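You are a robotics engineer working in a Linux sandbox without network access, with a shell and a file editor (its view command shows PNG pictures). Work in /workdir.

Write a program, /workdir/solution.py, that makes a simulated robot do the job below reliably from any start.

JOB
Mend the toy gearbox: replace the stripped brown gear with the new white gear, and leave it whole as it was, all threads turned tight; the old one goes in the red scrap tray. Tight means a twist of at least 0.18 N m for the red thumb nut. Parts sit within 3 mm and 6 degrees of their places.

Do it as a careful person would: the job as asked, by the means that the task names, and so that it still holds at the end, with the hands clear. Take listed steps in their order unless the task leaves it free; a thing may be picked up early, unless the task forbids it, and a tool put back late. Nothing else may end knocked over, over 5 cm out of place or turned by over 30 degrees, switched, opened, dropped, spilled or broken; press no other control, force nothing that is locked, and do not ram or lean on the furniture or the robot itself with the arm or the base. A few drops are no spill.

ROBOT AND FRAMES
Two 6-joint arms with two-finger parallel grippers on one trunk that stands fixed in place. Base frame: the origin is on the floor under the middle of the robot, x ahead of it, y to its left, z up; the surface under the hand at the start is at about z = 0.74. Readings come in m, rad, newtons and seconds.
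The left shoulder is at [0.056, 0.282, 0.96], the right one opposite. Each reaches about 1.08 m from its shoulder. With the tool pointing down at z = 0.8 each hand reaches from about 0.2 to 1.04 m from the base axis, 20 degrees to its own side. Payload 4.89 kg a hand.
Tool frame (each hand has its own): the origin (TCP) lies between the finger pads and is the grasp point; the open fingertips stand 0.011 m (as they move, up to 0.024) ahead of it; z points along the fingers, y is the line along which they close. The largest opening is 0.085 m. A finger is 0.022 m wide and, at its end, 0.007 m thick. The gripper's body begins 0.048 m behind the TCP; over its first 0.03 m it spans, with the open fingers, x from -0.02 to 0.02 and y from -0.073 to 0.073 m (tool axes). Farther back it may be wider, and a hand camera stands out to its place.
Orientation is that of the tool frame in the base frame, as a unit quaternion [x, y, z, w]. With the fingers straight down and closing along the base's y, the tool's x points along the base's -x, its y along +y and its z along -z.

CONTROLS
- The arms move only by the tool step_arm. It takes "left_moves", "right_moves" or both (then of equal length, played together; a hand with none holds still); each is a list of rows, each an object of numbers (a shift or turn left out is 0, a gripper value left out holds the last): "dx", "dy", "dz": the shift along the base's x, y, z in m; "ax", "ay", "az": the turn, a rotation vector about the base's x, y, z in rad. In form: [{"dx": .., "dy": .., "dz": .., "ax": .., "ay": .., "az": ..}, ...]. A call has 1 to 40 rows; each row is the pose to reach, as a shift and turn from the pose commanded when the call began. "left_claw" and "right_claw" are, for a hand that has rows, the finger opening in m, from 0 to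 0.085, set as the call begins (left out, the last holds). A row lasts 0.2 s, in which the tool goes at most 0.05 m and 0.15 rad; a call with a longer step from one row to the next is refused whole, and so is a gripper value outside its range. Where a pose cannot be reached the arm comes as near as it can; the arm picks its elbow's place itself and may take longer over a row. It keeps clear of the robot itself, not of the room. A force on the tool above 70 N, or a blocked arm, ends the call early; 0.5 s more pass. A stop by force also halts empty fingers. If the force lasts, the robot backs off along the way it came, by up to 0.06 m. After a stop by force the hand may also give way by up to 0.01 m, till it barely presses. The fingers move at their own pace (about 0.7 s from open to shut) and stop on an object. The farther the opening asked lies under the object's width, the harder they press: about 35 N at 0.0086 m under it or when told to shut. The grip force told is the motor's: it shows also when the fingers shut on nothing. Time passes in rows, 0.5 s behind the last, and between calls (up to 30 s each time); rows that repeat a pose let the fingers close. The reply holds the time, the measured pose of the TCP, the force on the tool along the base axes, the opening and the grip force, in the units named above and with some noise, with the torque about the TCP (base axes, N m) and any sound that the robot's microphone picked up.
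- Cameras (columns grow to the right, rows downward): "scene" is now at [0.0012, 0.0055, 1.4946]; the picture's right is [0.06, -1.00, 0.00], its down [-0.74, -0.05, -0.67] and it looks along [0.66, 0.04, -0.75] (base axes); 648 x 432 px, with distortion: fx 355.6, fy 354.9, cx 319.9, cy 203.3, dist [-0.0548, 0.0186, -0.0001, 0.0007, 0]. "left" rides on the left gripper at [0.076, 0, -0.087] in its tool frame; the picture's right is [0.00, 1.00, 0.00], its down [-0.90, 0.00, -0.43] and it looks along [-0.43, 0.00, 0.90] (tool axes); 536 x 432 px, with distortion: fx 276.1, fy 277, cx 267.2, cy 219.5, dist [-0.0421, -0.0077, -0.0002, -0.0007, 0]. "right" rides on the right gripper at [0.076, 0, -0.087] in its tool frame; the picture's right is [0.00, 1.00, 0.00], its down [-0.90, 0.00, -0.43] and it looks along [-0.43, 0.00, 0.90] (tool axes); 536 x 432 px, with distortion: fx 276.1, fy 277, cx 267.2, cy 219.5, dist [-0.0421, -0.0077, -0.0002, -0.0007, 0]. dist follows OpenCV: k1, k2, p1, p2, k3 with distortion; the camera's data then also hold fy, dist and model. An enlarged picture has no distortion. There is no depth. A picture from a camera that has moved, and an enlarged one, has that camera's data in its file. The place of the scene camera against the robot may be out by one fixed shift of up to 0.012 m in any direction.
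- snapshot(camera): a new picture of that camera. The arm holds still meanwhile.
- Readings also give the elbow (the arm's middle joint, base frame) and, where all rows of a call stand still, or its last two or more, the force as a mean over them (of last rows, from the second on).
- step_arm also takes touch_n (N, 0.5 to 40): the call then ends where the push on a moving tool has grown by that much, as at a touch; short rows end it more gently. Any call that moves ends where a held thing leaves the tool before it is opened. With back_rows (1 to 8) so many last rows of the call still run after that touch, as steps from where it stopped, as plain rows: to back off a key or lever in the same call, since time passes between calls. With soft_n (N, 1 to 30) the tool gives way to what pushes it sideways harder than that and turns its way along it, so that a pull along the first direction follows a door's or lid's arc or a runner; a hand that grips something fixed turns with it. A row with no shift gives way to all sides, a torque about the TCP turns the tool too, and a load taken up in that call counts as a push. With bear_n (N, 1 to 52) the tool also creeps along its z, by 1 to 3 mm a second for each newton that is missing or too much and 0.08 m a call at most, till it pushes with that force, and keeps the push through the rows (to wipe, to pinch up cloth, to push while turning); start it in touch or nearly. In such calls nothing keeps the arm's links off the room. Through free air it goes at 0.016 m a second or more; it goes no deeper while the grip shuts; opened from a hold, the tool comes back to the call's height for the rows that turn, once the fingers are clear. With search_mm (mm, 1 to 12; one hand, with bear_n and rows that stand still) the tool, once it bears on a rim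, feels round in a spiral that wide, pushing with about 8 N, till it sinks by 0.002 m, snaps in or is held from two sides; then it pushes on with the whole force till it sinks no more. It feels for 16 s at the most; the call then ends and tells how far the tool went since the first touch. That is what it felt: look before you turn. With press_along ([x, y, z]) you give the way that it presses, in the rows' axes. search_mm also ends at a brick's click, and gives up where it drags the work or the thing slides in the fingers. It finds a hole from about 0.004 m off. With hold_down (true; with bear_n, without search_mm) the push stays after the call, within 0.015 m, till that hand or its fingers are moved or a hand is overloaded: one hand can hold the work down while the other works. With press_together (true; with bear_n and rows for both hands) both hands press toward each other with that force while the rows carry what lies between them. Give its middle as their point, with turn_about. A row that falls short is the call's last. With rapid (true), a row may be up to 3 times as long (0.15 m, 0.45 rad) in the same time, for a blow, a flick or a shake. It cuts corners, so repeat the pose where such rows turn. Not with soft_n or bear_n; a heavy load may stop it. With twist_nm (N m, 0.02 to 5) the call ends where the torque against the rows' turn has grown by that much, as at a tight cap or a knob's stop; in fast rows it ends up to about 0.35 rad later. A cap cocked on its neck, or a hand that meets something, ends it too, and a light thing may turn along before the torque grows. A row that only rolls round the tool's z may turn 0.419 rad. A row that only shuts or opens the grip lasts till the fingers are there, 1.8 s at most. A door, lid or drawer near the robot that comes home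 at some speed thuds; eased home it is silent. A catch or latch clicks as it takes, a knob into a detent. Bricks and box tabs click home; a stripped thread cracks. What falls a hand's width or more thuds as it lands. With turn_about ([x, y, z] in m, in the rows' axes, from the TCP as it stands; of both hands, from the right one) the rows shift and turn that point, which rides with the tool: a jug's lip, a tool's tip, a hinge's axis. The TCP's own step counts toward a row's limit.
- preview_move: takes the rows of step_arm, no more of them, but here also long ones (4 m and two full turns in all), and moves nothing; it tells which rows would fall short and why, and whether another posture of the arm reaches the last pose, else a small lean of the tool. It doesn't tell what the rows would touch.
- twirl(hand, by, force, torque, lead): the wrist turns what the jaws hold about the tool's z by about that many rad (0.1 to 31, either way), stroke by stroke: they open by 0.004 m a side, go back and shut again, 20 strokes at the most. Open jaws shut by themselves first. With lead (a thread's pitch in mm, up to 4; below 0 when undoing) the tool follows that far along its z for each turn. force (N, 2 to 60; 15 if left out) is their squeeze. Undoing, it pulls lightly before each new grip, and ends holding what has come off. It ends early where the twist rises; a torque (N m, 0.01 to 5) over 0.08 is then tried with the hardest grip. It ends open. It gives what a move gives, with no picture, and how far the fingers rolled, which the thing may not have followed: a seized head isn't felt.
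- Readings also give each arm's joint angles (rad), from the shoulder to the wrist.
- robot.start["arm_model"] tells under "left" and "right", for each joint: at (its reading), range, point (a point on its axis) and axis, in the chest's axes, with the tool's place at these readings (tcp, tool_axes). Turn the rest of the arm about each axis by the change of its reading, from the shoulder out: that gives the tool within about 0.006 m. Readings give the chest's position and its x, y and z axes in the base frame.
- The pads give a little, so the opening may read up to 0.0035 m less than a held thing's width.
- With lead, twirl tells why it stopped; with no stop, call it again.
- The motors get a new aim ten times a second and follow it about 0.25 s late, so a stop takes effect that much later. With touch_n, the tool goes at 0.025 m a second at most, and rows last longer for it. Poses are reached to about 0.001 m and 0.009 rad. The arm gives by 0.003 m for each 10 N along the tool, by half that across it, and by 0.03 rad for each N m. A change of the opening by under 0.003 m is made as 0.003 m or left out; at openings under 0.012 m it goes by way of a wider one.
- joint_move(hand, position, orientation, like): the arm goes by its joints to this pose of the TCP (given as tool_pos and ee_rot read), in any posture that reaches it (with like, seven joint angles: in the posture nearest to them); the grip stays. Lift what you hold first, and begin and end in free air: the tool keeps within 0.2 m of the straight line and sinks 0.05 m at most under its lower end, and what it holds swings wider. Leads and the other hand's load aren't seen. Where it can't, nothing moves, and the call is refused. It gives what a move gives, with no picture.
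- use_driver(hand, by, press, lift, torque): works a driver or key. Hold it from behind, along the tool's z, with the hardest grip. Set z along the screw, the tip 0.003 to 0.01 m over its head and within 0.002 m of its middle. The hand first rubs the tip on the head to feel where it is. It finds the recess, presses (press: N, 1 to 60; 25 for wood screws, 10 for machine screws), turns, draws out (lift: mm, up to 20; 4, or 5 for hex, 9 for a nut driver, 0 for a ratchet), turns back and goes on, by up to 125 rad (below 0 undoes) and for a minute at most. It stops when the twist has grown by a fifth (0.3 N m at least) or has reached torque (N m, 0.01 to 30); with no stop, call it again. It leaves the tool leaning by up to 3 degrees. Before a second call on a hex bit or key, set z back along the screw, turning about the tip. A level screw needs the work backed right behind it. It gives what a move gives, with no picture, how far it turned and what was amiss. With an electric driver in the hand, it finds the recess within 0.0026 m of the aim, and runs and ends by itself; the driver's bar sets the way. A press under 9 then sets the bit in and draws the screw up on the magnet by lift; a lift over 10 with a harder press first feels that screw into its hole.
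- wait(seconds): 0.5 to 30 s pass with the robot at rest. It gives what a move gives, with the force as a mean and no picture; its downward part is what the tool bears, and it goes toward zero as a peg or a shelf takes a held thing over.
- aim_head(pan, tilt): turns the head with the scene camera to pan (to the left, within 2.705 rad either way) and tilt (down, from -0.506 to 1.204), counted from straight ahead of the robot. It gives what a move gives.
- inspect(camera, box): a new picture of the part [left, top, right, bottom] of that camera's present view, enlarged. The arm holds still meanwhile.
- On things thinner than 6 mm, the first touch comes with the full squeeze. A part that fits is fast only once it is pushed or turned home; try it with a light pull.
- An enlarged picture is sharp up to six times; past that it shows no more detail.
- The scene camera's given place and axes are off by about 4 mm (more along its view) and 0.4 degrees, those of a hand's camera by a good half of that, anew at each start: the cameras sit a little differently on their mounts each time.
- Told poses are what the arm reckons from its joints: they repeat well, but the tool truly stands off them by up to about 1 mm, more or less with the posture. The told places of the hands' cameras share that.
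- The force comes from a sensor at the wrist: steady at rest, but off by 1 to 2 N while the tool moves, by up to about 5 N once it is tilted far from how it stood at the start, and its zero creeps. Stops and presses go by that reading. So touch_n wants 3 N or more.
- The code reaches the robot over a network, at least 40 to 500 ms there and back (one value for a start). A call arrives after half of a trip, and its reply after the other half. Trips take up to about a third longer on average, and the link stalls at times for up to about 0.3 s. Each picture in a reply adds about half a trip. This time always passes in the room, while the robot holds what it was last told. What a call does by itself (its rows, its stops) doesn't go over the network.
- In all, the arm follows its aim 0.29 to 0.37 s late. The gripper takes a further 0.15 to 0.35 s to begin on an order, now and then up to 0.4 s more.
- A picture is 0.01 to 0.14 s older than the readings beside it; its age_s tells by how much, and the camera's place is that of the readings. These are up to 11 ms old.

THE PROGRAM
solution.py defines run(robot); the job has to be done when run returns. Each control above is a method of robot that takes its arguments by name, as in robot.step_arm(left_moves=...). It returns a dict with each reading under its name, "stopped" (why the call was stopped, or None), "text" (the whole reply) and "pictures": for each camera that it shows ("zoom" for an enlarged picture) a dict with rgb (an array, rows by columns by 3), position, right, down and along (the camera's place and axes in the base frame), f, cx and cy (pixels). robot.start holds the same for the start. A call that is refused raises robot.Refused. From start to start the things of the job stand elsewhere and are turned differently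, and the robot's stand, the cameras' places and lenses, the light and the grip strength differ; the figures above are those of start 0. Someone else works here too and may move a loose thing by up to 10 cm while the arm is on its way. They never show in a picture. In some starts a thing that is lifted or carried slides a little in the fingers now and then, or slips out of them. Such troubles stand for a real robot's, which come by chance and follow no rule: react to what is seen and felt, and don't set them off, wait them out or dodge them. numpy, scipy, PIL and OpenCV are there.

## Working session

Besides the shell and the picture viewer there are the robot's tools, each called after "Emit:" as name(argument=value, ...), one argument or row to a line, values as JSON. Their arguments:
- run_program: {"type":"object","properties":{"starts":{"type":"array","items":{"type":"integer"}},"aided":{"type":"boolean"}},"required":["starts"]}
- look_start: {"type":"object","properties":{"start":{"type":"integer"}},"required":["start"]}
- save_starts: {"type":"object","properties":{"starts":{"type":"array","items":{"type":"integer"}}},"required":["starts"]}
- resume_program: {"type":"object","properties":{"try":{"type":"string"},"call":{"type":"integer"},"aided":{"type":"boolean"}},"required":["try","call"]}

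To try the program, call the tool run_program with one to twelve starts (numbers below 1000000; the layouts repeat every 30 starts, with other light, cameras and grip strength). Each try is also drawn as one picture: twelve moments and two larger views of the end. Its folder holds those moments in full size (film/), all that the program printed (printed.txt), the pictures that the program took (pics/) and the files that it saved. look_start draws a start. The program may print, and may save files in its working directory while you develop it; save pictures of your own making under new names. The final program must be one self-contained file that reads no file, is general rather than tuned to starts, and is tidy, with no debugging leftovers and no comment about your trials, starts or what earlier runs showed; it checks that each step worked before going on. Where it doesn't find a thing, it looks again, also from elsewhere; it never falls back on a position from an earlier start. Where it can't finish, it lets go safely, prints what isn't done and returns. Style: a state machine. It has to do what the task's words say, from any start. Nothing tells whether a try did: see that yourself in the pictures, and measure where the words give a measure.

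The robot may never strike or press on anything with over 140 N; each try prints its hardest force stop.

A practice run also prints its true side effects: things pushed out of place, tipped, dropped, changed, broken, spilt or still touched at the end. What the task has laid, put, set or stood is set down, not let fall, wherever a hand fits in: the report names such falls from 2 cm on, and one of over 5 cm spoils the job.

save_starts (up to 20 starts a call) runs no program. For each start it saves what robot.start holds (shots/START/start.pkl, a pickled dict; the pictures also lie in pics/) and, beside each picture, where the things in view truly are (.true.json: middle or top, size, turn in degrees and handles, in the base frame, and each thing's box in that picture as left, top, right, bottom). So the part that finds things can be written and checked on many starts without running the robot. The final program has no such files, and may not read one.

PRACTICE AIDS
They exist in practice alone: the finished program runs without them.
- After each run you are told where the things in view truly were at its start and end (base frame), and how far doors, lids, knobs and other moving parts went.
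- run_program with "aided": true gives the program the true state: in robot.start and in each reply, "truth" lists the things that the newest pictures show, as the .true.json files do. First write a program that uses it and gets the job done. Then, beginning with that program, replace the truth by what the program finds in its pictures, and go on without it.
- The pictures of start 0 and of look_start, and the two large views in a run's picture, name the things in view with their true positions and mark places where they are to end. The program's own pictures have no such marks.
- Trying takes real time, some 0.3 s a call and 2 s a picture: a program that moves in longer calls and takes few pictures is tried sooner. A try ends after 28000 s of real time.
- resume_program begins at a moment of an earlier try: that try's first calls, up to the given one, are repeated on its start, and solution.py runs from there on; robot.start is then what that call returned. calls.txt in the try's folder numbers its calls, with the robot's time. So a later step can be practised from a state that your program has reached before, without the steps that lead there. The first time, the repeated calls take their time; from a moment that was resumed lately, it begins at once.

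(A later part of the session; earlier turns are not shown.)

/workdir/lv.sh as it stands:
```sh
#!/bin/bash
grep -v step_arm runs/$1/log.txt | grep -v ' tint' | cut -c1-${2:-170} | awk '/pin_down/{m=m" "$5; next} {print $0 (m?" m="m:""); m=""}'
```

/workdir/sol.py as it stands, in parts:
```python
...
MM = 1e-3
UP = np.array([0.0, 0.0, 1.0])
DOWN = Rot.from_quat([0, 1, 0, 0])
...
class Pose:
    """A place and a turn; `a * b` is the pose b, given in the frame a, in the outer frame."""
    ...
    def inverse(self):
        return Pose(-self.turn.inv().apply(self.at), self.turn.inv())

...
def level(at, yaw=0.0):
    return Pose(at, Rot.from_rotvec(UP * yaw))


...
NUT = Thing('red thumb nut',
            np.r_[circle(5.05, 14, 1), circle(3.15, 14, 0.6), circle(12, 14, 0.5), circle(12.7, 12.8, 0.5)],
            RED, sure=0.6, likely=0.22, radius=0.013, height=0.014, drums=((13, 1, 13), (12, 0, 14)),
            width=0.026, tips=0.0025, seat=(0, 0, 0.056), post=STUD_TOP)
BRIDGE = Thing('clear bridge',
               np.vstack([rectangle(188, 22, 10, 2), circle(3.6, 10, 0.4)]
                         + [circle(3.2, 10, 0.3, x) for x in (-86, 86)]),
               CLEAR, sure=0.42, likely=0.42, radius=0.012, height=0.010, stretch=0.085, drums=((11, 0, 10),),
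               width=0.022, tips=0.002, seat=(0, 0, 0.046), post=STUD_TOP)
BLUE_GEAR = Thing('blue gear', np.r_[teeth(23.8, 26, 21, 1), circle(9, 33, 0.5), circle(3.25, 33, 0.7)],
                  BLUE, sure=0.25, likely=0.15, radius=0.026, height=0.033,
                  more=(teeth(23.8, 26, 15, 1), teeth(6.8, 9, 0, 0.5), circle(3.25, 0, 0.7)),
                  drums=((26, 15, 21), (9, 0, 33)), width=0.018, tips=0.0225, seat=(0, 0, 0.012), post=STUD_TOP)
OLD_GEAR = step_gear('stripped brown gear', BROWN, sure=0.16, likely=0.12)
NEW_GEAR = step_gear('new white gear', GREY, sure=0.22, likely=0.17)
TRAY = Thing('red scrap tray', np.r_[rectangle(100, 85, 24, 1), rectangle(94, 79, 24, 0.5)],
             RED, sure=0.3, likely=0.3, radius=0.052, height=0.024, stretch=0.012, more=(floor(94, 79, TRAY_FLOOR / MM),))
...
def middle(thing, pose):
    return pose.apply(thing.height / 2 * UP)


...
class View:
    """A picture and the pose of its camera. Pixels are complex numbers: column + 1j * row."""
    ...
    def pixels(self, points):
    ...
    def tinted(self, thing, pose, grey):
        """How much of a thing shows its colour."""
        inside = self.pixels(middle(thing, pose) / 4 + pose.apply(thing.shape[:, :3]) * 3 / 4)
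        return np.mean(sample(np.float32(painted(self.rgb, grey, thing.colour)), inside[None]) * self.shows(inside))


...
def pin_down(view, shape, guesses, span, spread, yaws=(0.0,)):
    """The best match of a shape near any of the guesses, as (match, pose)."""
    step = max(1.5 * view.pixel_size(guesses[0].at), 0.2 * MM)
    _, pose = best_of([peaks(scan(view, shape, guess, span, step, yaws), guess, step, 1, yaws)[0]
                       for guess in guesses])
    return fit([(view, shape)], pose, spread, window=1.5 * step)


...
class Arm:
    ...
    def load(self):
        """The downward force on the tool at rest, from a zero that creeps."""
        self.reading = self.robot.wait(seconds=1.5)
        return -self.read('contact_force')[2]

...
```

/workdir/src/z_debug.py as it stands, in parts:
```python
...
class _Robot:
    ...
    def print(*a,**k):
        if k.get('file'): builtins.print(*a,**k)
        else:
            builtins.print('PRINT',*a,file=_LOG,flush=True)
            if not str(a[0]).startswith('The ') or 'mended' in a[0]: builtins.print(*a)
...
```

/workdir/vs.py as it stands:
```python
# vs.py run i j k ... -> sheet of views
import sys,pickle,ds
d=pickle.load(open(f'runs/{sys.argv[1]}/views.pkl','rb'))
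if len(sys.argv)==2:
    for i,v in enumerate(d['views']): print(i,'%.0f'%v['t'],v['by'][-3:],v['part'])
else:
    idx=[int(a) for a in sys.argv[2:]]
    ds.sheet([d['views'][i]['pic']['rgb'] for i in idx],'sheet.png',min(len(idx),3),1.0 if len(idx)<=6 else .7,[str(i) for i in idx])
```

```bash
cd /workdir && ./lv.sh 029_start54 170 | awk '$1>314 && $1<500' | grep -E 'RECOG|HAND|SPOT|POSTS'; ./lv.sh 028_start40 170 | grep -A4 -B3 'NORECOG stripped'; python3 vs.py 028_start40 21 26
```

```text
 319.1   RECOG clear bridge err [ 0.04  0.18 -0.  ] tilt 0.0/180 yaw 82.4/-97.0 at [0.681, -0.079, 0.745] m= 0.78
 328.5   HAND clear bridge [-0.06 -0.13 25.58] err [0.37 0.06 0.12] tilt 0.0/180 yaw 82.2/-97.0 at [0.68, -0.079, 0.772] m= 0.77
 328.5   SPOT clear bridge [-156.38  -58.92    0.  ]
 341.6   RECOG clear bridge err [ 0.22  0.32 -0.  ] tilt 0.0/180 yaw 90.3/-90.0 at [0.615, -0.089, 0.745] m= 0.78
 344.3   RECOG blue gear err [0.32 0.31 0.5 ] tilt 0.0/0 yaw -89.8/-90.0 at [0.772, -0.03, 0.768] m= 0.41
 355.9   HAND blue gear [-0.36 -0.12 46.62] err [ 0.22  0.04 59.48] tilt 0.0/0 yaw -89.8/-90.0 at [0.772, -0.03, 0.768] m= 0.40
 355.9   SPOT blue gear [-100.38  -48.92    0.  ]
 368.7   RECOG blue gear err [-100.88  -48.57  -11.5 ] tilt 0.0/0 yaw -89.9/-90.0 at [0.772, -0.03, 0.768] m= 0.54
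 373.3   RECOG red scrap tray err [ 1.06  0.17 -0.  ] tilt 0.0/0 yaw 93.3/-87.0 at [0.623, 0.1, 0.752] m= 0.91
 378.9   RECOG red scrap tray err [ 0.03  0.86 -0.  ] tilt 0.0/0 yaw 93.2/-87.0 at [0.623, 0.1, 0.752] m= 0.91
 381.5   RECOG stripped brown gear err [0.38 0.28 0.  ] tilt 0.0/0 yaw -89.8/-90.0 at [0.772, 0.003, 0.763] m= 0.28
 394.2   HAND stripped brown gear [ 0.21  0.01 33.21] err [-0.08  1.01 59.19] tilt 0.0/0 yaw -89.8/-90.0 at [0.772, 0.003, 0.763] m= 0.24
 398.8   RECOG red scrap tray err [-0.3   0.92 -0.  ] tilt 0.0/0 yaw 93.2/-87.0 at [0.623, 0.1, 0.752] m= 0.70
 409.2   RECOG stripped brown gear err [-148.91   98.08   -8.  ] tilt 0.0/0 yaw -90.2/-90.0 at [0.772, 0.003, 0.763] m= 0.37
 412.6   POSTS err [-0.9   0.12 -0.  ] tilt 0.0/0 yaw -89.9/-90.0 at [0.773, -0.03, 0.776] m= 0.82
 417.5   RECOG new white gear err [-0.12 -0.47  0.  ] tilt 0.0/0 yaw 0.0/-53.0 at [0.874, -0.133, 0.751] m= 0.42
 421.2   RECOG new white gear err [ 0.45 -0.22  0.  ] tilt 0.0/0 yaw 0.0/-53.0 at [0.874, -0.133, 0.751] m= 0.42
 429.9   HAND new white gear [ 0.49  0.05 33.91] err [ 0.05 -0.25 28.39] tilt 0.0/0 yaw -0.0/-53.0 at [0.874, -0.133, 0.751] m= 0.25
 436.5   HAND new white gear [ 0.71  0.05 33.6 ] err [-102.12  137.2    48.7 ] tilt 0.4/0 yaw -90.1/-53.0 at [0.874, -0.133, 0.751] m= 0.28
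 446.5   RECOG new white gear err [-102.42  137.11   12.  ] tilt 0.0/0 yaw -89.9/-53.0 at [0.874, -0.133, 0.751] m= 0.36
 448.7   POSTS err [-0.96  0.06 -0.  ] tilt 0.0/0 yaw -90.0/-90.0 at [0.773, -0.03, 0.776] m= 0.80
 450.9   RECOG blue gear err [-100.69  -48.53  -11.5 ] tilt 0.0/0 yaw -89.9/-90.0 at [0.772, -0.03, 0.768] m= 0.53
 459.4   HAND blue gear [-0.01 -0.03 46.59] err [-100.96  -48.71   15.71] tilt 0.0/0 yaw -89.9/-90.0 at [0.772, -0.03, 0.768] m= 0.41
 463.4   HAND blue gear [ 0.02 -0.03 46.53] err [ 0.54 -0.18 66.67] tilt 0.0/0 yaw -89.9/-90.0 at [0.772, -0.03, 0.768] m= 0.39
 476.0   RECOG blue gear err [0.49 0.4  0.5 ] tilt 0.0/0 yaw -90.0/-90.0 at [0.772, -0.03, 0.768] m= 0.40
 478.0   POSTS err [-0.55  0.25 -0.  ] tilt 0.0/0 yaw -89.9/-90.0 at [0.773, -0.03, 0.776] m= 0.78
 480.9   RECOG clear bridge err [ 0.61  0.45 -0.  ] tilt 0.0/180 yaw 90.2/-90.0 at [0.615, -0.089, 0.745] m= 0.78
 490.0   HAND clear bridge [ 0.69 -0.18 25.6 ] err [-0.18  0.18 -0.3 ] tilt 0.0/180 yaw 89.9/-90.0 at [0.616, -0.089, 0.773] m= 0.71
 495.6   HAND clear bridge [ 0.7  -0.26 25.6 ] err [-0.63  0.7   0.1 ] tilt 0.2/180 yaw 90.3/-89.0 at [0.773, -0.03, 0.823] m= 0.84
 337.7   RECOG red scrap tray err [ 0.35  0.38 -0.2 ] tilt 0.0/0 yaw 82.4/-98.0 at [0.629, -0.013, 0.752] m= 0.90
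 343.1   RECOG red scrap tray err [-0.44 -0.4  -0.2 ] tilt 0.0/0 yaw 82.4/-98.0 at [0.629, -0.013, 0.752] m= 0.89
 343.1 STATE seek stripped brown gear 
 346.1   NORECOG stripped brown gear truth ([0.771, -0.096, 0.763], 0, -90.0) m= 0.26
 367.1   STUDY stripped brown gear clue [ 7.2 34.8] err [ 0.34 -0.45  0.69] tilt 0.9/0 yaw -153.9/-90.0 at [0.771, -0.096, 0.763] m= 0.20
 372.1   RECOG stripped brown gear err [ 0.24 -0.59 -0.2 ] tilt 0.0/0 yaw -90.0/-90.0 at [0.771, -0.096, 0.763] m= 0.25
 372.1 STATE pick_up stripped brown gear 
 372.1   PLAN stripped brown gear at [-0.61 33.34 12.  ] lean [0. 0.] yaw -90 w 16/32 held [ 0.    0.   33.26] [ 0.  0. -1.] intr 0.0 low 21.5
```

View /workdir/runs/029_start54/film.png

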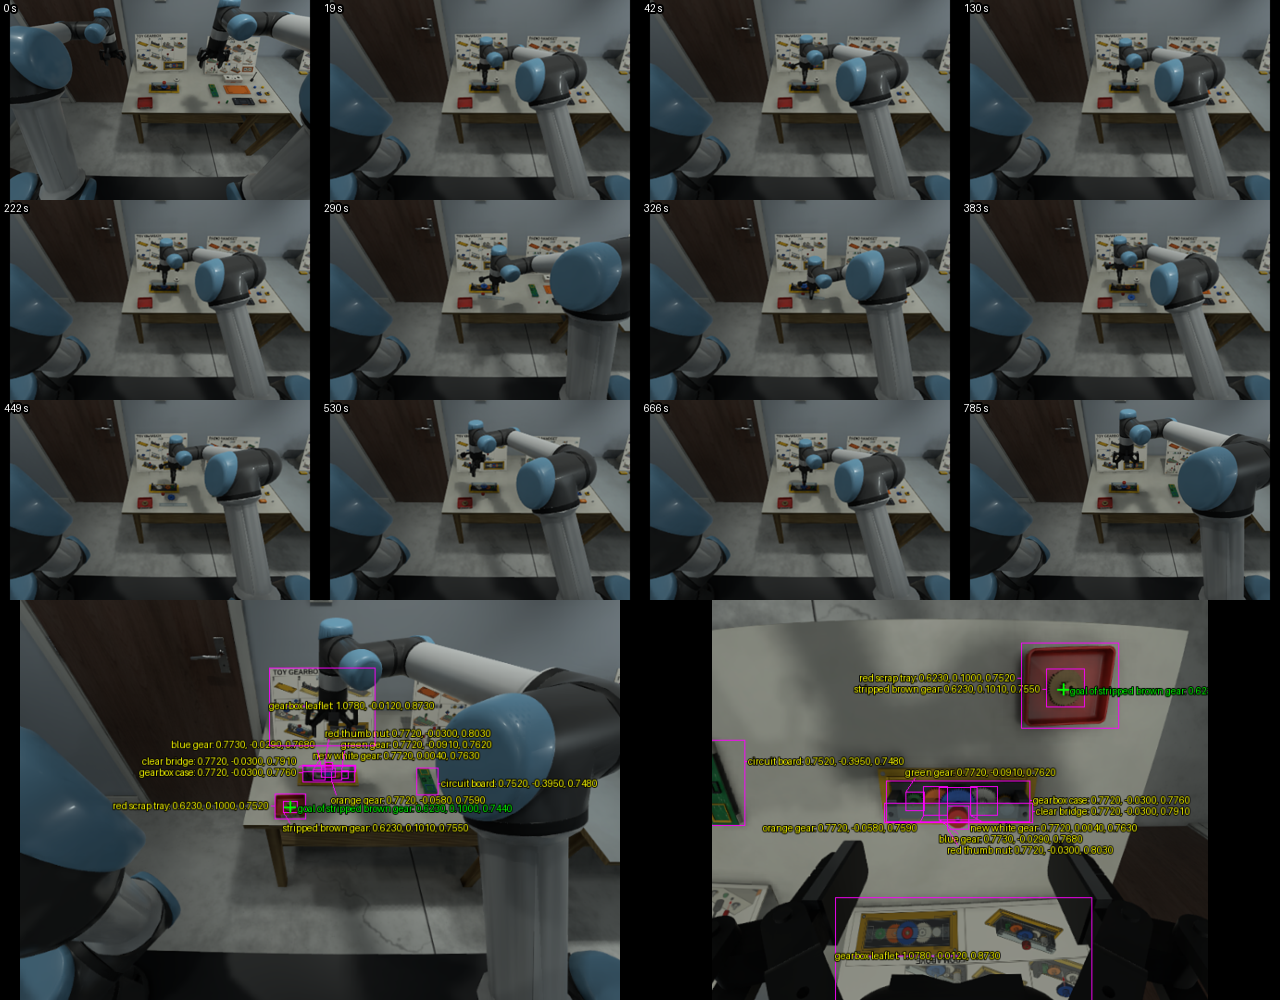

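View /workdir/sheet.png

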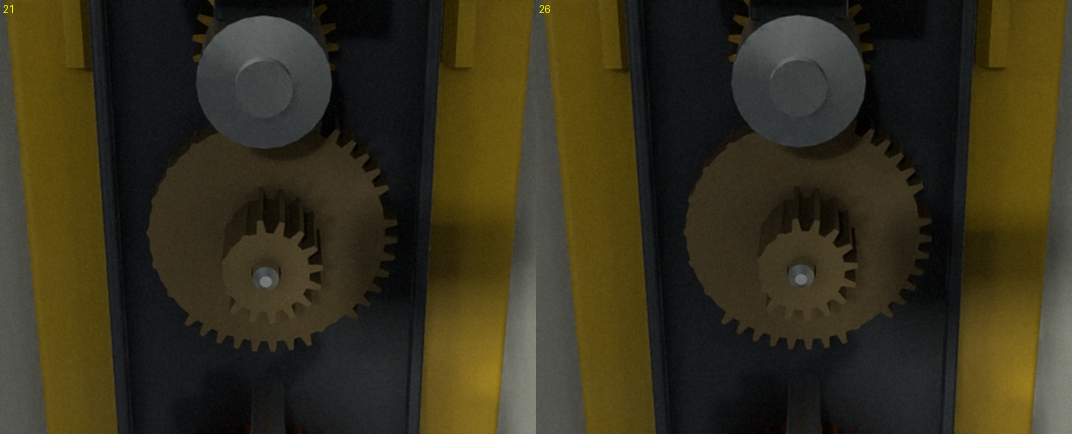

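```bash
cd /workdir && grep -B1 'NORECOG stripped' runs/028_start40/log.txt; cat > t26.py <<'E'
import pickle,glob,sys,numpy as np,collections
from sol import *
D=collections.defaultdict(list)
for d in sorted(sum([glob.glob('runs/%s_*'%p) for p in sys.argv[1:]],[])):
    P=pickle.load(open(d+'/views.pkl','rb'))
    for i,v in enumerate(P['views']):
        if 'recognise' not in v['by'] or 'examine' not in v['by']: continue
        view=View(v['pic'],Pose(v['cam'][0],Rot.from_quat(v['cam'][1])))
        for th in (NUT,BRIDGE,BLUE_GEAR,OLD_GEAR,NEW_GEAR,TRAY):
            t=v['truth'].get(th.name)
            if not t or t['tilt']>2: continue
            pose=level(np.array(t['centre'])-th.height/2*UP,np.radians(t['yaw']))
            px=view.pixels(middle(th,pose))
            if abs(px-(view.rgb.shape[1]/2+1j*view.rgb.shape[0]/2))>50 or (th is not TRAY and v['part']!=th.name): continue
            D[th.name,round(t['centre'][2],2)].append((round(float(view.tinted(th,pose,P['grey'])),2),d[5:],i))
for k in sorted(D): a=sorted(D[k]);print(k,len(a),a[:4],a[len(a)//2][0])
E
python3 t26.py 026 028 029
```

```text
 346.1    pin_down v21 match 0.26 [771.17 -95.47 754.9 ] tilt 2.0
 346.1   NORECOG stripped brown gear truth ([0.771, -0.096, 0.763], 0, -90.0)
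('blue gear', 0.76) 59 [(0.97, '026_start31', 17), (0.97, '026_start33', 17), (0.97, '026_start33', 33), (0.97, '026_start34', 33)] 0.99
('blue gear', 0.77) 60 [(0.93, '026_start32', 43), (0.93, '026_start34', 15), (0.93, '026_start35', 16), (0.93, '026_start35', 37)] 0.94
('clear bridge', 0.74) 43 [(0.89, '026_start35', 15), (0.92, '028_start44', 43), (0.93, '026_start39', 38), (0.93, '028_start44', 14)] 0.96
('new white gear', 0.75) 35 [(0.99, '026_start31', 28), (1.0, '026_start30', 28), (1.0, '026_start32', 28), (1.0, '026_start32', 35)] 1.0
('new white gear', 0.76) 29 [(0.99, '028_start43', 31), (0.99, '028_start46', 31), (1.0, '026_start30', 31), (1.0, '026_start31', 31)] 1.0
('red scrap tray', 0.75) 149 [(0.33, '028_start49', 24), (0.33, '028_start49', 48), (0.47, '026_start35', 25), (0.47, '026_start35', 56)] 0.76
('red thumb nut', 0.75) 58 [(0.67, '026_start30', 43), (0.67, '026_start31', 11), (0.67, '026_start31', 43), (0.67, '026_start33', 11)] 0.67
('stripped brown gear', 0.76) 120 [(0.9, '026_start35', 25), (0.91, '029_start50', 21), (0.91, '029_start56', 21), (0.92, '026_start34', 21)] 0.96
```

```bash
cd /workdir && python3 vs.py 028_start49 22 23 24 48 && cp sheet.png s1.png; ./lv.sh 028_start49 | grep 'scrap tray'; ./lv.sh 026_start35 | grep 'scrap tray'; ./lv.sh 029_start55 | grep 'scrap tray'
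```

```text
 340.7   RECOG red scrap tray err [ 1.12 -0.77  0.3 ] tilt 0.0/0 yaw 101.3/-78.0 at [0.782, 0.174, 0.752] m= 0.91
 344.8   RECOG red scrap tray err [ 0.12 -0.64  0.3 ] tilt 0.0/0 yaw 101.6/-78.0 at [0.782, 0.174, 0.752] m= 0.66
 371.0   RECOG red scrap tray err [-0.09 -0.7   0.3 ] tilt 0.0/0 yaw 101.7/-78.0 at [0.782, 0.174, 0.752] m= 0.48
PRINT The stripped brown gear is in the scrap tray.
 717.5   RECOG red scrap tray err [-0.37 -0.66  0.3 ] tilt 0.0/0 yaw 101.3/-78.0 at [0.782, 0.174, 0.752] m= 0.68
PRINT The stripped brown gear is in the scrap tray.
 336.3   RECOG red scrap tray err [-1.24  1.55  0.4 ] tilt 0.0/0 yaw 1.1/-179.0 at [0.971, 0.005, 0.752] m= 0.92
 340.5   RECOG red scrap tray err [-0.56  0.5   0.4 ] tilt 0.0/0 yaw 1.1/-179.0 at [0.971, 0.005, 0.752] m= 0.85
 366.7   RECOG red scrap tray err [-4.51  0.02  0.4 ] tilt 0.0/0 yaw 1.3/-179.0 at [0.971, 0.005, 0.752] m= 0.57
PRINT The stripped brown gear is in the scrap tray.
 743.6   RECOG red scrap tray err [-0.66  0.18  0.4 ] tilt 0.0/0 yaw 1.0/-179.0 at [0.971, 0.005, 0.752] m= 0.82
PRINT The stripped brown gear is in the scrap tray.
 326.4   RECOG red scrap tray err [0.81 0.1  0.5 ] tilt 0.0/0 yaw 178.0/-2.0 at [0.641, -0.194, 0.752] m= 0.95
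 331.5   RECOG red scrap tray err [0.68 0.67 0.5 ] tilt 0.0/0 yaw 178.0/-2.0 at [0.641, -0.194, 0.752] m= 0.86
 350.4   RECOG red scrap tray err [0.64 1.21 0.5 ] tilt 0.0/0 yaw 178.0/-2.0 at [0.641, -0.194, 0.752] m= 0.49
PRINT The stripped brown gear is in the scrap tray.
 705.8   RECOG red scrap tray err [0.89 0.39 0.5 ] tilt 0.0/0 yaw 178.0/-2.0 at [0.641, -0.194, 0.752] m= 0.86
PRINT The stripped brown gear is in the scrap tray.
```

View /workdir/s1.png

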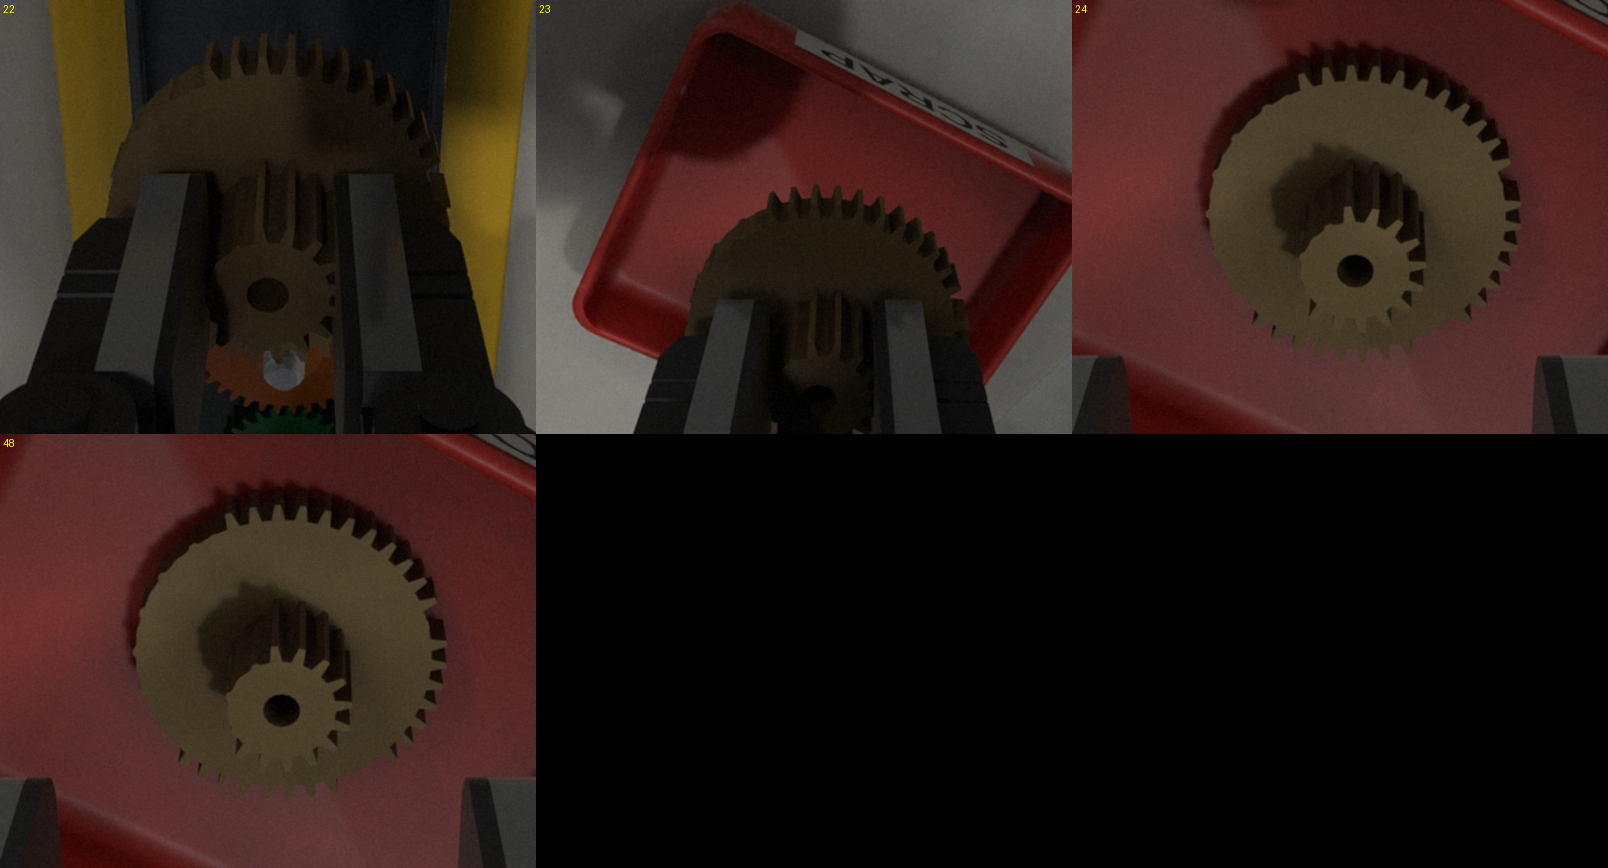

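```bash
cd /workdir && cat > t27.py <<'E'
import pickle,glob,sys,time,numpy as np
from sol import *
for d in sorted(sum([glob.glob('runs/%s*'%p) for p in sys.argv[1:]],[])):
    P=pickle.load(open(d+'/views.pkl','rb'));n=0
    for i,v in enumerate(P['views']):
        if 'look_in_hand' not in v['by'] or v['part']!=BRIDGE.name: continue
        n+=1
        if n>4: break
        tool=Pose(v['tool'][0],Rot.from_quat(v['tool'][1]))
        view=View(v['pic'],tool.inverse()*Pose(v['cam'][0],Rot.from_quat(v['cam'][1])))
        g=Pose((0,0,.0256),DOWN);t=time.time()
        out=[]
        for x in np.arange(-5,6)*.016:
            m,p=pin_down(view,BRIDGE.shape,[g*Pose([x,0,z*MM]) for z in(0,)],0.008,(2*MM,2*MM,2*MM,0,.03,.02));out.append((round(m,2),round(p.at[0]*1e3)))
        print(d[5:],i,view.rgb.shape,'f %.0f'%v['pic']['f'],sorted(out)[::-1][:4],'%.1fs'%(time.time()-t))
E
python3 t27.py 029_start50 028_start48 025_start1 023_start3 029_start54 | sed 's/np.float64//g'; python3 vs.py 029_start50 38 39
```

```text
023_start3 13 (434, 536, 3) f 251 [((0.86), 0), ((0.5), -14), ((0.46), 13), ((0.4), 86)] 0.3s
023_start3 39 (434, 536, 3) f 249 [((0.64), 1), ((0.39), -14), ((0.34), 12), ((0.31), 87)] 0.2s
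023_start3 40 (434, 536, 3) f 249 [((0.74), 1), ((0.48), -14), ((0.4), 18), ((0.38), 87)] 0.2s
025_start1 13 (434, 536, 3) f 256 [((0.81), 0), ((0.52), -11), ((0.5), 13), ((0.43), 86)] 0.2s
025_start1 51 (434, 536, 3) f 259 [((0.61), 0), ((0.47), -6), ((0.4), 13), ((0.31), 86)] 0.2s
025_start1 52 (434, 536, 3) f 254 [((0.77), 0), ((0.6), -7), ((0.45), 15), ((0.4), 86)] 0.2s
025_start1 53 (434, 536, 3) f 254 [((0.78), 1), ((0.56), -7), ((0.5), 12), ((0.41), 46)] 0.2s
025_start15 13 (434, 536, 3) f 250 [((0.79), 1), ((0.47), -19), ((0.43), 13), ((0.42), 44)] 0.2s
025_start15 50 (434, 536, 3) f 250 [((0.73), 0), ((0.41), -14), ((0.39), 13), ((0.32), -28)] 0.2s
025_start15 51 (434, 536, 3) f 251 [((0.85), -1), ((0.48), -20), ((0.43), 13), ((0.41), 49)] 0.2s
025_start16 13 (434, 536, 3) f 268 [((0.84), 0), ((0.5), 14), ((0.5), -13), ((0.41), 86)] 0.2s
025_start16 54 (434, 536, 3) f 267 [((0.78), 1), ((0.46), -11), ((0.44), 12), ((0.36), -21)] 0.2s
025_start16 55 (434, 536, 3) f 265 [((0.85), 0), ((0.54), -12), ((0.48), 8), ((0.4), 86)] 0.2s
025_start17 13 (434, 536, 3) f 270 [((0.87), 0), ((0.53), 14), ((0.51), -11), ((0.43), 86)] 0.2s
025_start17 52 (434, 536, 3) f 273 [((0.84), 0), ((0.49), 13), ((0.49), -11), ((0.4), 86)] 0.3s
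025_start17 55 (434, 536, 3) f 271 [((0.73), -1), ((0.5), -12), ((0.49), 12), ((0.4), 85)] 0.2s
025_start17 59 (434, 536, 3) f 269 [((0.76), 0), ((0.5), -11), ((0.49), 13), ((0.39), 44)] 0.2s
025_start18 13 (434, 536, 3) f 250 [((0.84), 0), ((0.45), 14), ((0.44), -13), ((0.44), -31)] 0.2s
025_start18 59 (434, 536, 3) f 250 [((0.78), 1), ((0.45), 7), ((0.44), -31), ((0.4), -10)] 0.2s
025_start18 60 (434, 536, 3) f 250 [((0.81), 1), ((0.44), 7), ((0.42), -32), ((0.41), -13)] 0.2s
025_start19 13 (434, 536, 3) f 271 [((0.85), -1), ((0.5), 14), ((0.43), 85), ((0.42), 43)] 0.2s
025_start19 63 (434, 536, 3) f 272 [((0.72), 0), ((0.41), 11), ((0.38), -15), ((0.36), 86)] 0.3s
025_start19 64 (434, 536, 3) f 273 [((0.79), 0), ((0.48), 13), ((0.44), -15), ((0.4), 86)] 0.2s
028_start48 13 (434, 536, 3) f 246 [((0.73), 0), ((0.47), -15), ((0.37), 12), ((0.36), 86)] 0.2s
028_start48 39 (434, 536, 3) f 246 [((0.62), 0), ((0.45), 6), ((0.41), -15), ((0.32), -43)] 0.2s
028_start48 40 (434, 536, 3) f 249 [((0.67), 0), ((0.43), -15), ((0.37), 86), ((0.34), 11)] 0.2s
029_start50 13 (434, 536, 3) f 250 [((0.82), 1), ((0.51), -20), ((0.5), 14), ((0.43), 44)] 0.2s
029_start50 39 (434, 536, 3) f 251 [((0.47), -64), ((0.44), -56), ((0.35), -17), ((0.34), -11)] 0.2s
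029_start50 40 (434, 536, 3) f 276 [((0.55), -67), ((0.52), -25), ((0.51), -16), ((0.45), 19)] 0.3s
029_start50 41 (434, 536, 3) f 288 [((0.57), -18), ((0.54), -67), ((0.46), -28), ((0.45), 19)] 0.3s
029_start54 13 (434, 536, 3) f 247 [((0.78), 1), ((0.5), -14), ((0.43), 12), ((0.41), 86)] 0.2s
029_start54 20 (434, 536, 3) f 248 [((0.77), 0), ((0.44), -11), ((0.4), 13), ((0.34), -86)] 0.2s
029_start54 46 (434, 536, 3) f 246 [((0.71), 1), ((0.44), -12), ((0.38), 14), ((0.33), -84)] 0.2s
029_start54 47 (434, 536, 3) f 246 [((0.85), 1), ((0.48), -14), ((0.41), 15), ((0.4), 87)] 0.2s
```

View /workdir/sheet.png

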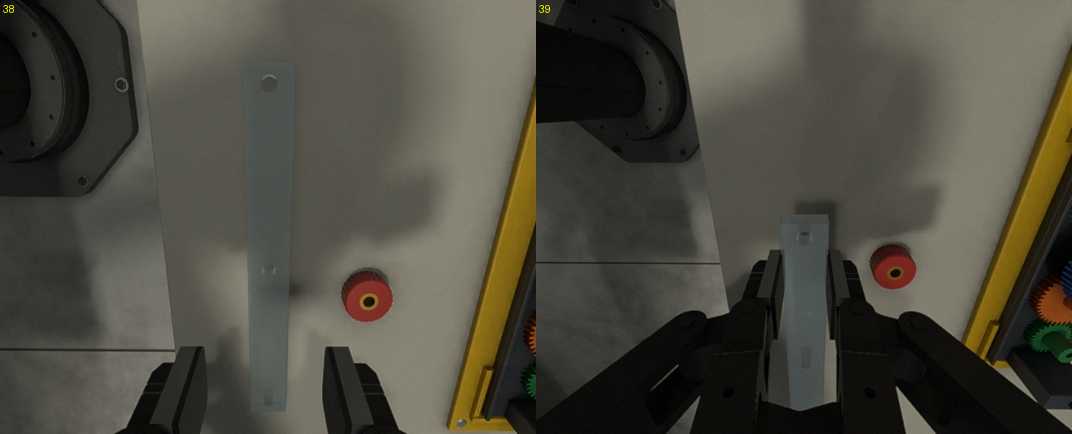

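```bash
cd /workdir && ls && wc -l src/* && cat mk.sh && cat src/a_head.py
```

```text
__pycache__
aided.py
base.py
cal.pkl
cl.py
drop.py
ds.py
ed.py
flip.py
gp.pkl
gp.py
inj.py
lv.sh
mk.sh
mont.py
moved.py
my
od.py
ov.py
pics
runs
s1.png
sheet.png
shots
sol.py
solution.py
src
src_v1
st.py
start0
t1.py
t10.py
t11.py
t12.py
t13.py
t1b.py
t2.py
t20.py
t21.py
t22.py
t23.py
t24.py
t25.py
t26.py
t27.py
t3.py
t4.py
t5.py
t6.py
t7.py
t8.py
t9.py
tab.py
tight.py
vs.py
x1.py
x10.py
x2.py
x3.py
x4.py
x5.py
x6.py
x7.py
x8.py
x9.py
xlib.py
  235 src/a_head.py
  273 src/b_vision.py
  201 src/c_arm.py
  598 src/d_job.py
   26 src/v0.py
  221 src/v1.py
   90 src/z_debug.py
 1644 total
#!/bin/bash
# mk.sh [debug [script]]
cd /workdir; cat src/a_head.py src/b_vision.py src/c_arm.py src/d_job.py > sol.py
if [ -n "$1" ]; then cat sol.py src/z_debug.py $2 > solution.py; else cp sol.py solution.py; fi
python3 -m py_compile solution.py && wc -l sol.py
"""Mends the toy gearbox with one arm, guided by its hand camera and by touch.

The nut, the bridge and the blue gear are laid aside, the brown gear goes into the scrap tray,
and the white gear and the other parts go on in turn. Things are found by matching their known
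outlines with the edges in the pictures. Every step ends with a look at its result, and a step
that went wrong is taken up again from what is then seen.
"""
from contextlib import suppress
from dataclasses import dataclass, replace
from functools import cached_property
from itertools import product

import cv2
import numpy as np
from scipy import fft, ndimage
from scipy.optimize import least_squares
from scipy.signal import fftconvolve
from scipy.spatial.transform import Rotation as Rot

PI = np.pi
MM = 1e-3
UP = np.array([0.0, 0.0, 1.0])
DOWN = Rot.from_quat([0, 1, 0, 0])


class Setback(Exception):
    """A step did not work, and may be tried again."""


class GiveUp(Exception):
    """The job cannot be finished."""


# ---------------------------------------------------------------------------------- geometry

class Pose:
    """A place and a turn; `a * b` is the pose b, given in the frame a, in the outer frame."""

    def __init__(self, at, turn=Rot.identity()):
        self.at, self.turn = np.array(at, float), turn

    def __mul__(self, other):
        return Pose(self.apply(other.at), self.turn * other.turn)

    def apply(self, points):
        return self.at + self.turn.apply(points)

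    def inverse(self):
        return Pose(-self.turn.inv().apply(self.at), self.turn.inv())

    def nudged(self, shift, twist=(0, 0, 0)):
        return Pose(self.at + shift, Rot.from_rotvec(twist) * self.turn)

    def swung(self, pivot, twist):
        turn = Rot.from_rotvec(twist)
        return Pose(pivot + turn.apply(self.at - pivot), turn * self.turn)

    @property
    def axis(self):
        return self.turn.apply(UP)

    @property
    def tilt(self):
        return np.arccos(np.clip(self.axis[2], -1, 1))

    @property
    def yaw(self):
        x = self.turn.apply([1, 0, 0])
        return np.arctan2(x[1], x[0])


def level(at, yaw=0.0):
    return Pose(at, Rot.from_rotvec(UP * yaw))


def unit(vector):
    return vector / np.linalg.norm(vector)


def nearest(angle, to, period=2 * PI):
    return to + (angle - to + period / 2) % period - period / 2


def shortest_turn(start, end):
    """The rotation vector that takes one direction to another."""
    cross = np.cross(start, end)
    sine = np.linalg.norm(cross)
    return np.arctan2(sine, np.dot(start, end)) * (cross / sine if sine > 1e-9 else np.array([1.0, 0, 0]))


# ---------------------------------------------------------------------------------- the things

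def outline(points, tangents, z, weight, exact=True):
    """Edge points (given in mm) as rows of x, y, z, tangent x, tangent y, weight, exactness."""
    n = len(points)
    return np.c_[points.real * MM, points.imag * MM, np.full(n, z * MM),
                 tangents.real, tangents.imag, np.full(n, weight / n), np.full(n, exact)]


def circle(radius, z, weight, centre=0):
    out = np.exp(2j * PI * np.linspace(0, 1, int(24 + 6 * radius), endpoint=False))
    return outline(centre + radius * out, 1j * out, z, weight)


def teeth(root, tip, z, weight):
    """A toothed rim, however it is turned: its root and tip circles, and flanks between them."""
    out = np.exp(2j * PI * np.linspace(0, 1, int(12 * tip), endpoint=False))
    radii = np.resize([0.7 * root + 0.3 * tip, 0.3 * root + 0.7 * tip], len(out))
    return np.r_[circle(root, z, weight), circle(tip, z, 0.6 * weight),
                 outline(radii * out, out, z, weight, exact=False)]


def rails(length, width, z, weight, way=1):
    """Two parallel edges, along x or (way=1j) along y."""
    along = np.linspace(-0.45, 0.45, int(4 + length / 3)) * length
    points = np.r_[along - 0.5j * width, along + 0.5j * width]
    return outline(way * points, np.full(len(points), way), z, weight)


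def rectangle(length, width, z, weight):
    return np.r_[rails(length, width, z, weight * 2 / 3), rails(width, length, z, weight / 3, way=1j)]


# Colours: hue and its play in degrees, least and most saturation.
RED = (0, 11, 0.11, 1)
BROWN = (36, 8, 0.07, 0.21)
YELLOW = (46, 10, 0.15, 1)
GREEN = (138, 18, 0.08, 1)
BLUE = (-137, 16, 0.1, 1)
CLEAR = (-152, 25, 0.016, 0.08)
GREY = (0, 180, 0, 0.05)


@dataclass(eq=False)
class Thing:
    name: str
    shape: np.ndarray      # its edges as seen from above, from the middle of its foot
    colour: tuple
    sure: float            # the match from which on it counts as seen upright,
    likely: float          # and as seen in any attitude
    radius: float          # its footprint is all within `radius` of a line `stretch` to each side
    height: float
    stretch: float = 0.0
    more: tuple = ()       # its other edges; none if either side may be up
    drums: tuple = ()      # its bulk as radius, foot and top in mm, the widest first
    width: float = 0.0     # between the fingers, where they take it by its top,
    tips: float = 0.0      # and their height over its foot
    seat: tuple = ()       # its foot in the gearbox's frame
    post: float = 0.0      # the top of what it goes on

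    @cached_property
    def overturned(self):
        return Pose(self.height * UP, Rot.from_rotvec([PI, 0, 0]))

    @cached_property
    def body(self):
        mirrored = np.c_[self.shape[:, :2], self.height - self.shape[:, 2], self.shape[:, 3:]]
        return np.vstack([self.shape, *(self.more or [mirrored])])

    def showing(self, pose, eye):
        """Those of its edges that its bulk does not hide from an eye."""
        way = unit(pose.inverse().apply(eye))
        x, y, z = self.body[:, :3].T[..., None] / MM + way[:, None, None] * np.geomspace(1.5, 50, 16)
        out = np.hypot(np.maximum(np.abs(x) - self.stretch / MM, 0), y) + 0.5
        hidden = [(out < radius) & (z > foot) & (z < top) for radius, foot, top in self.drums]
        return self.body[~np.any(hidden, axis=(0, 2))]


def floor(length, width, z):
    return np.vstack([rails(length, w, z, 1) for w in np.arange(width, 0, -10)])


def step_gear(name, colour, sure, likely):
    return Thing(name, np.r_[teeth(19.8, 22, 7, 1), teeth(6.8, 9, 22, 0.5), circle(2.25, 22, 0.7)],
                 colour, sure, likely, radius=0.022, height=0.022, more=(teeth(19.8, 22, 0, 1), circle(2.25, 0, 0.7)),
                 drums=((22, 0, 7), (9, 0, 22)), width=0.016, tips=0.0095, seat=(PIN_X, 0, 0.012), post=PIN_TOP)


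# The gearbox's frame lies on the table under the stud, with x from the motor to the green gear.
STUD_TOP, PIN_TOP, PIN_X, THREAD_START = 0.067, 0.038, -0.0335, 0.0625
PLATE = np.vstack([rectangle(222, 88, 6, 2)]
                  + [circle(3, 7, 0.15, x + 1j * y) for x in (-105, 105) for y in (-37, 37)])
POSTS = np.r_[circle(2, 67, 0.8), circle(3, 66, 1), circle(2, 36, 0.3, PIN_X / MM), circle(0.9, 38, 0.8, PIN_X / MM)]
# What stays in the case, as x, radius and top in mm: the orange and green gears, the motor, the pillars.
FIXTURES = [(28.5, 20, 19), (28.5, 6, 27), (61.5, 12, 19), (61.5, 8, 33), (-64, 10, 43),
            (86, 13, 46), (-86, 13, 46), (86, 3, 54), (-86, 3, 54)]
TRAY_FLOOR = 0.004

NUT = Thing('red thumb nut',
            np.r_[circle(5.05, 14, 1), circle(3.15, 14, 0.6), circle(12, 14, 0.5), circle(12.7, 12.8, 0.5)],
            RED, sure=0.6, likely=0.22, radius=0.013, height=0.014, drums=((13, 1, 13), (12, 0, 14)),
            width=0.026, tips=0.0025, seat=(0, 0, 0.056), post=STUD_TOP)
BRIDGE = Thing('clear bridge',
               np.vstack([rectangle(188, 22, 10, 2), circle(3.6, 10, 0.4)]
                         + [circle(3.2, 10, 0.3, x) for x in (-86, 86)]),
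               CLEAR, sure=0.42, likely=0.42, radius=0.012, height=0.010, stretch=0.085, drums=((11, 0, 10),),
               width=0.022, tips=0.002, seat=(0, 0, 0.046), post=STUD_TOP)
BLUE_GEAR = Thing('blue gear', np.r_[teeth(23.8, 26, 21, 1), circle(9, 33, 0.5), circle(3.25, 33, 0.7)],
                  BLUE, sure=0.25, likely=0.15, radius=0.026, height=0.033,
                  more=(teeth(23.8, 26, 15, 1), teeth(6.8, 9, 0, 0.5), circle(3.25, 0, 0.7)),
                  drums=((26, 15, 21), (9, 0, 33)), width=0.018, tips=0.0225, seat=(0, 0, 0.012), post=STUD_TOP)
OLD_GEAR = step_gear('stripped brown gear', BROWN, sure=0.16, likely=0.12)
NEW_GEAR = step_gear('new white gear', GREY, sure=0.22, likely=0.17)
TRAY = Thing('red scrap tray', np.r_[rectangle(100, 85, 24, 1), rectangle(94, 79, 24, 0.5)],
             RED, sure=0.3, likely=0.3, radius=0.052, height=0.024, stretch=0.012, more=(floor(94, 79, TRAY_FLOOR / MM),))
GEARBOX = Thing('gearbox', PLATE, YELLOW, sure=0.35, likely=0.35, radius=0.046, height=0.07, stretch=0.08,
                more=(POSTS, floor(222, 88, 6), floor(194, 64, 12), rectangle(188, 56, 15, 1),
                      *(circle(radius, top, 1, x) for x, radius, top in FIXTURES)))

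ASIDE, SCRAP, MOUNT = 'laid aside', 'in the scrap tray', 'mounted'
STEPS = [(NUT, ASIDE), (BRIDGE, ASIDE), (BLUE_GEAR, ASIDE), (OLD_GEAR, SCRAP),
         (NEW_GEAR, MOUNT), (BLUE_GEAR, MOUNT), (BRIDGE, MOUNT), (NUT, MOUNT),
         (OLD_GEAR, SCRAP)]    # once more, to see that it has stayed there


def middle(thing, pose):
    return pose.apply(thing.height / 2 * UP)


def cloud(thing, pose):
    return pose.apply(thing.body[:, :3])


def gap(thing, pose, points):
    """How far points lie outside a thing's footprint."""
    offset = np.asarray(points)[..., :2] - middle(thing, pose)[:2]
    way = np.array([np.cos(pose.yaw), np.sin(pose.yaw)])
    along = np.clip(offset @ way, -thing.stretch, thing.stretch)
    return np.linalg.norm(offset - along[..., None] * way, axis=-1) - thing.radius


def spine(thing, pose):
    return pose.apply(np.outer(np.linspace(-1, 1, 13), [thing.stretch, 0, 0]) + thing.height / 2 * UP)
```

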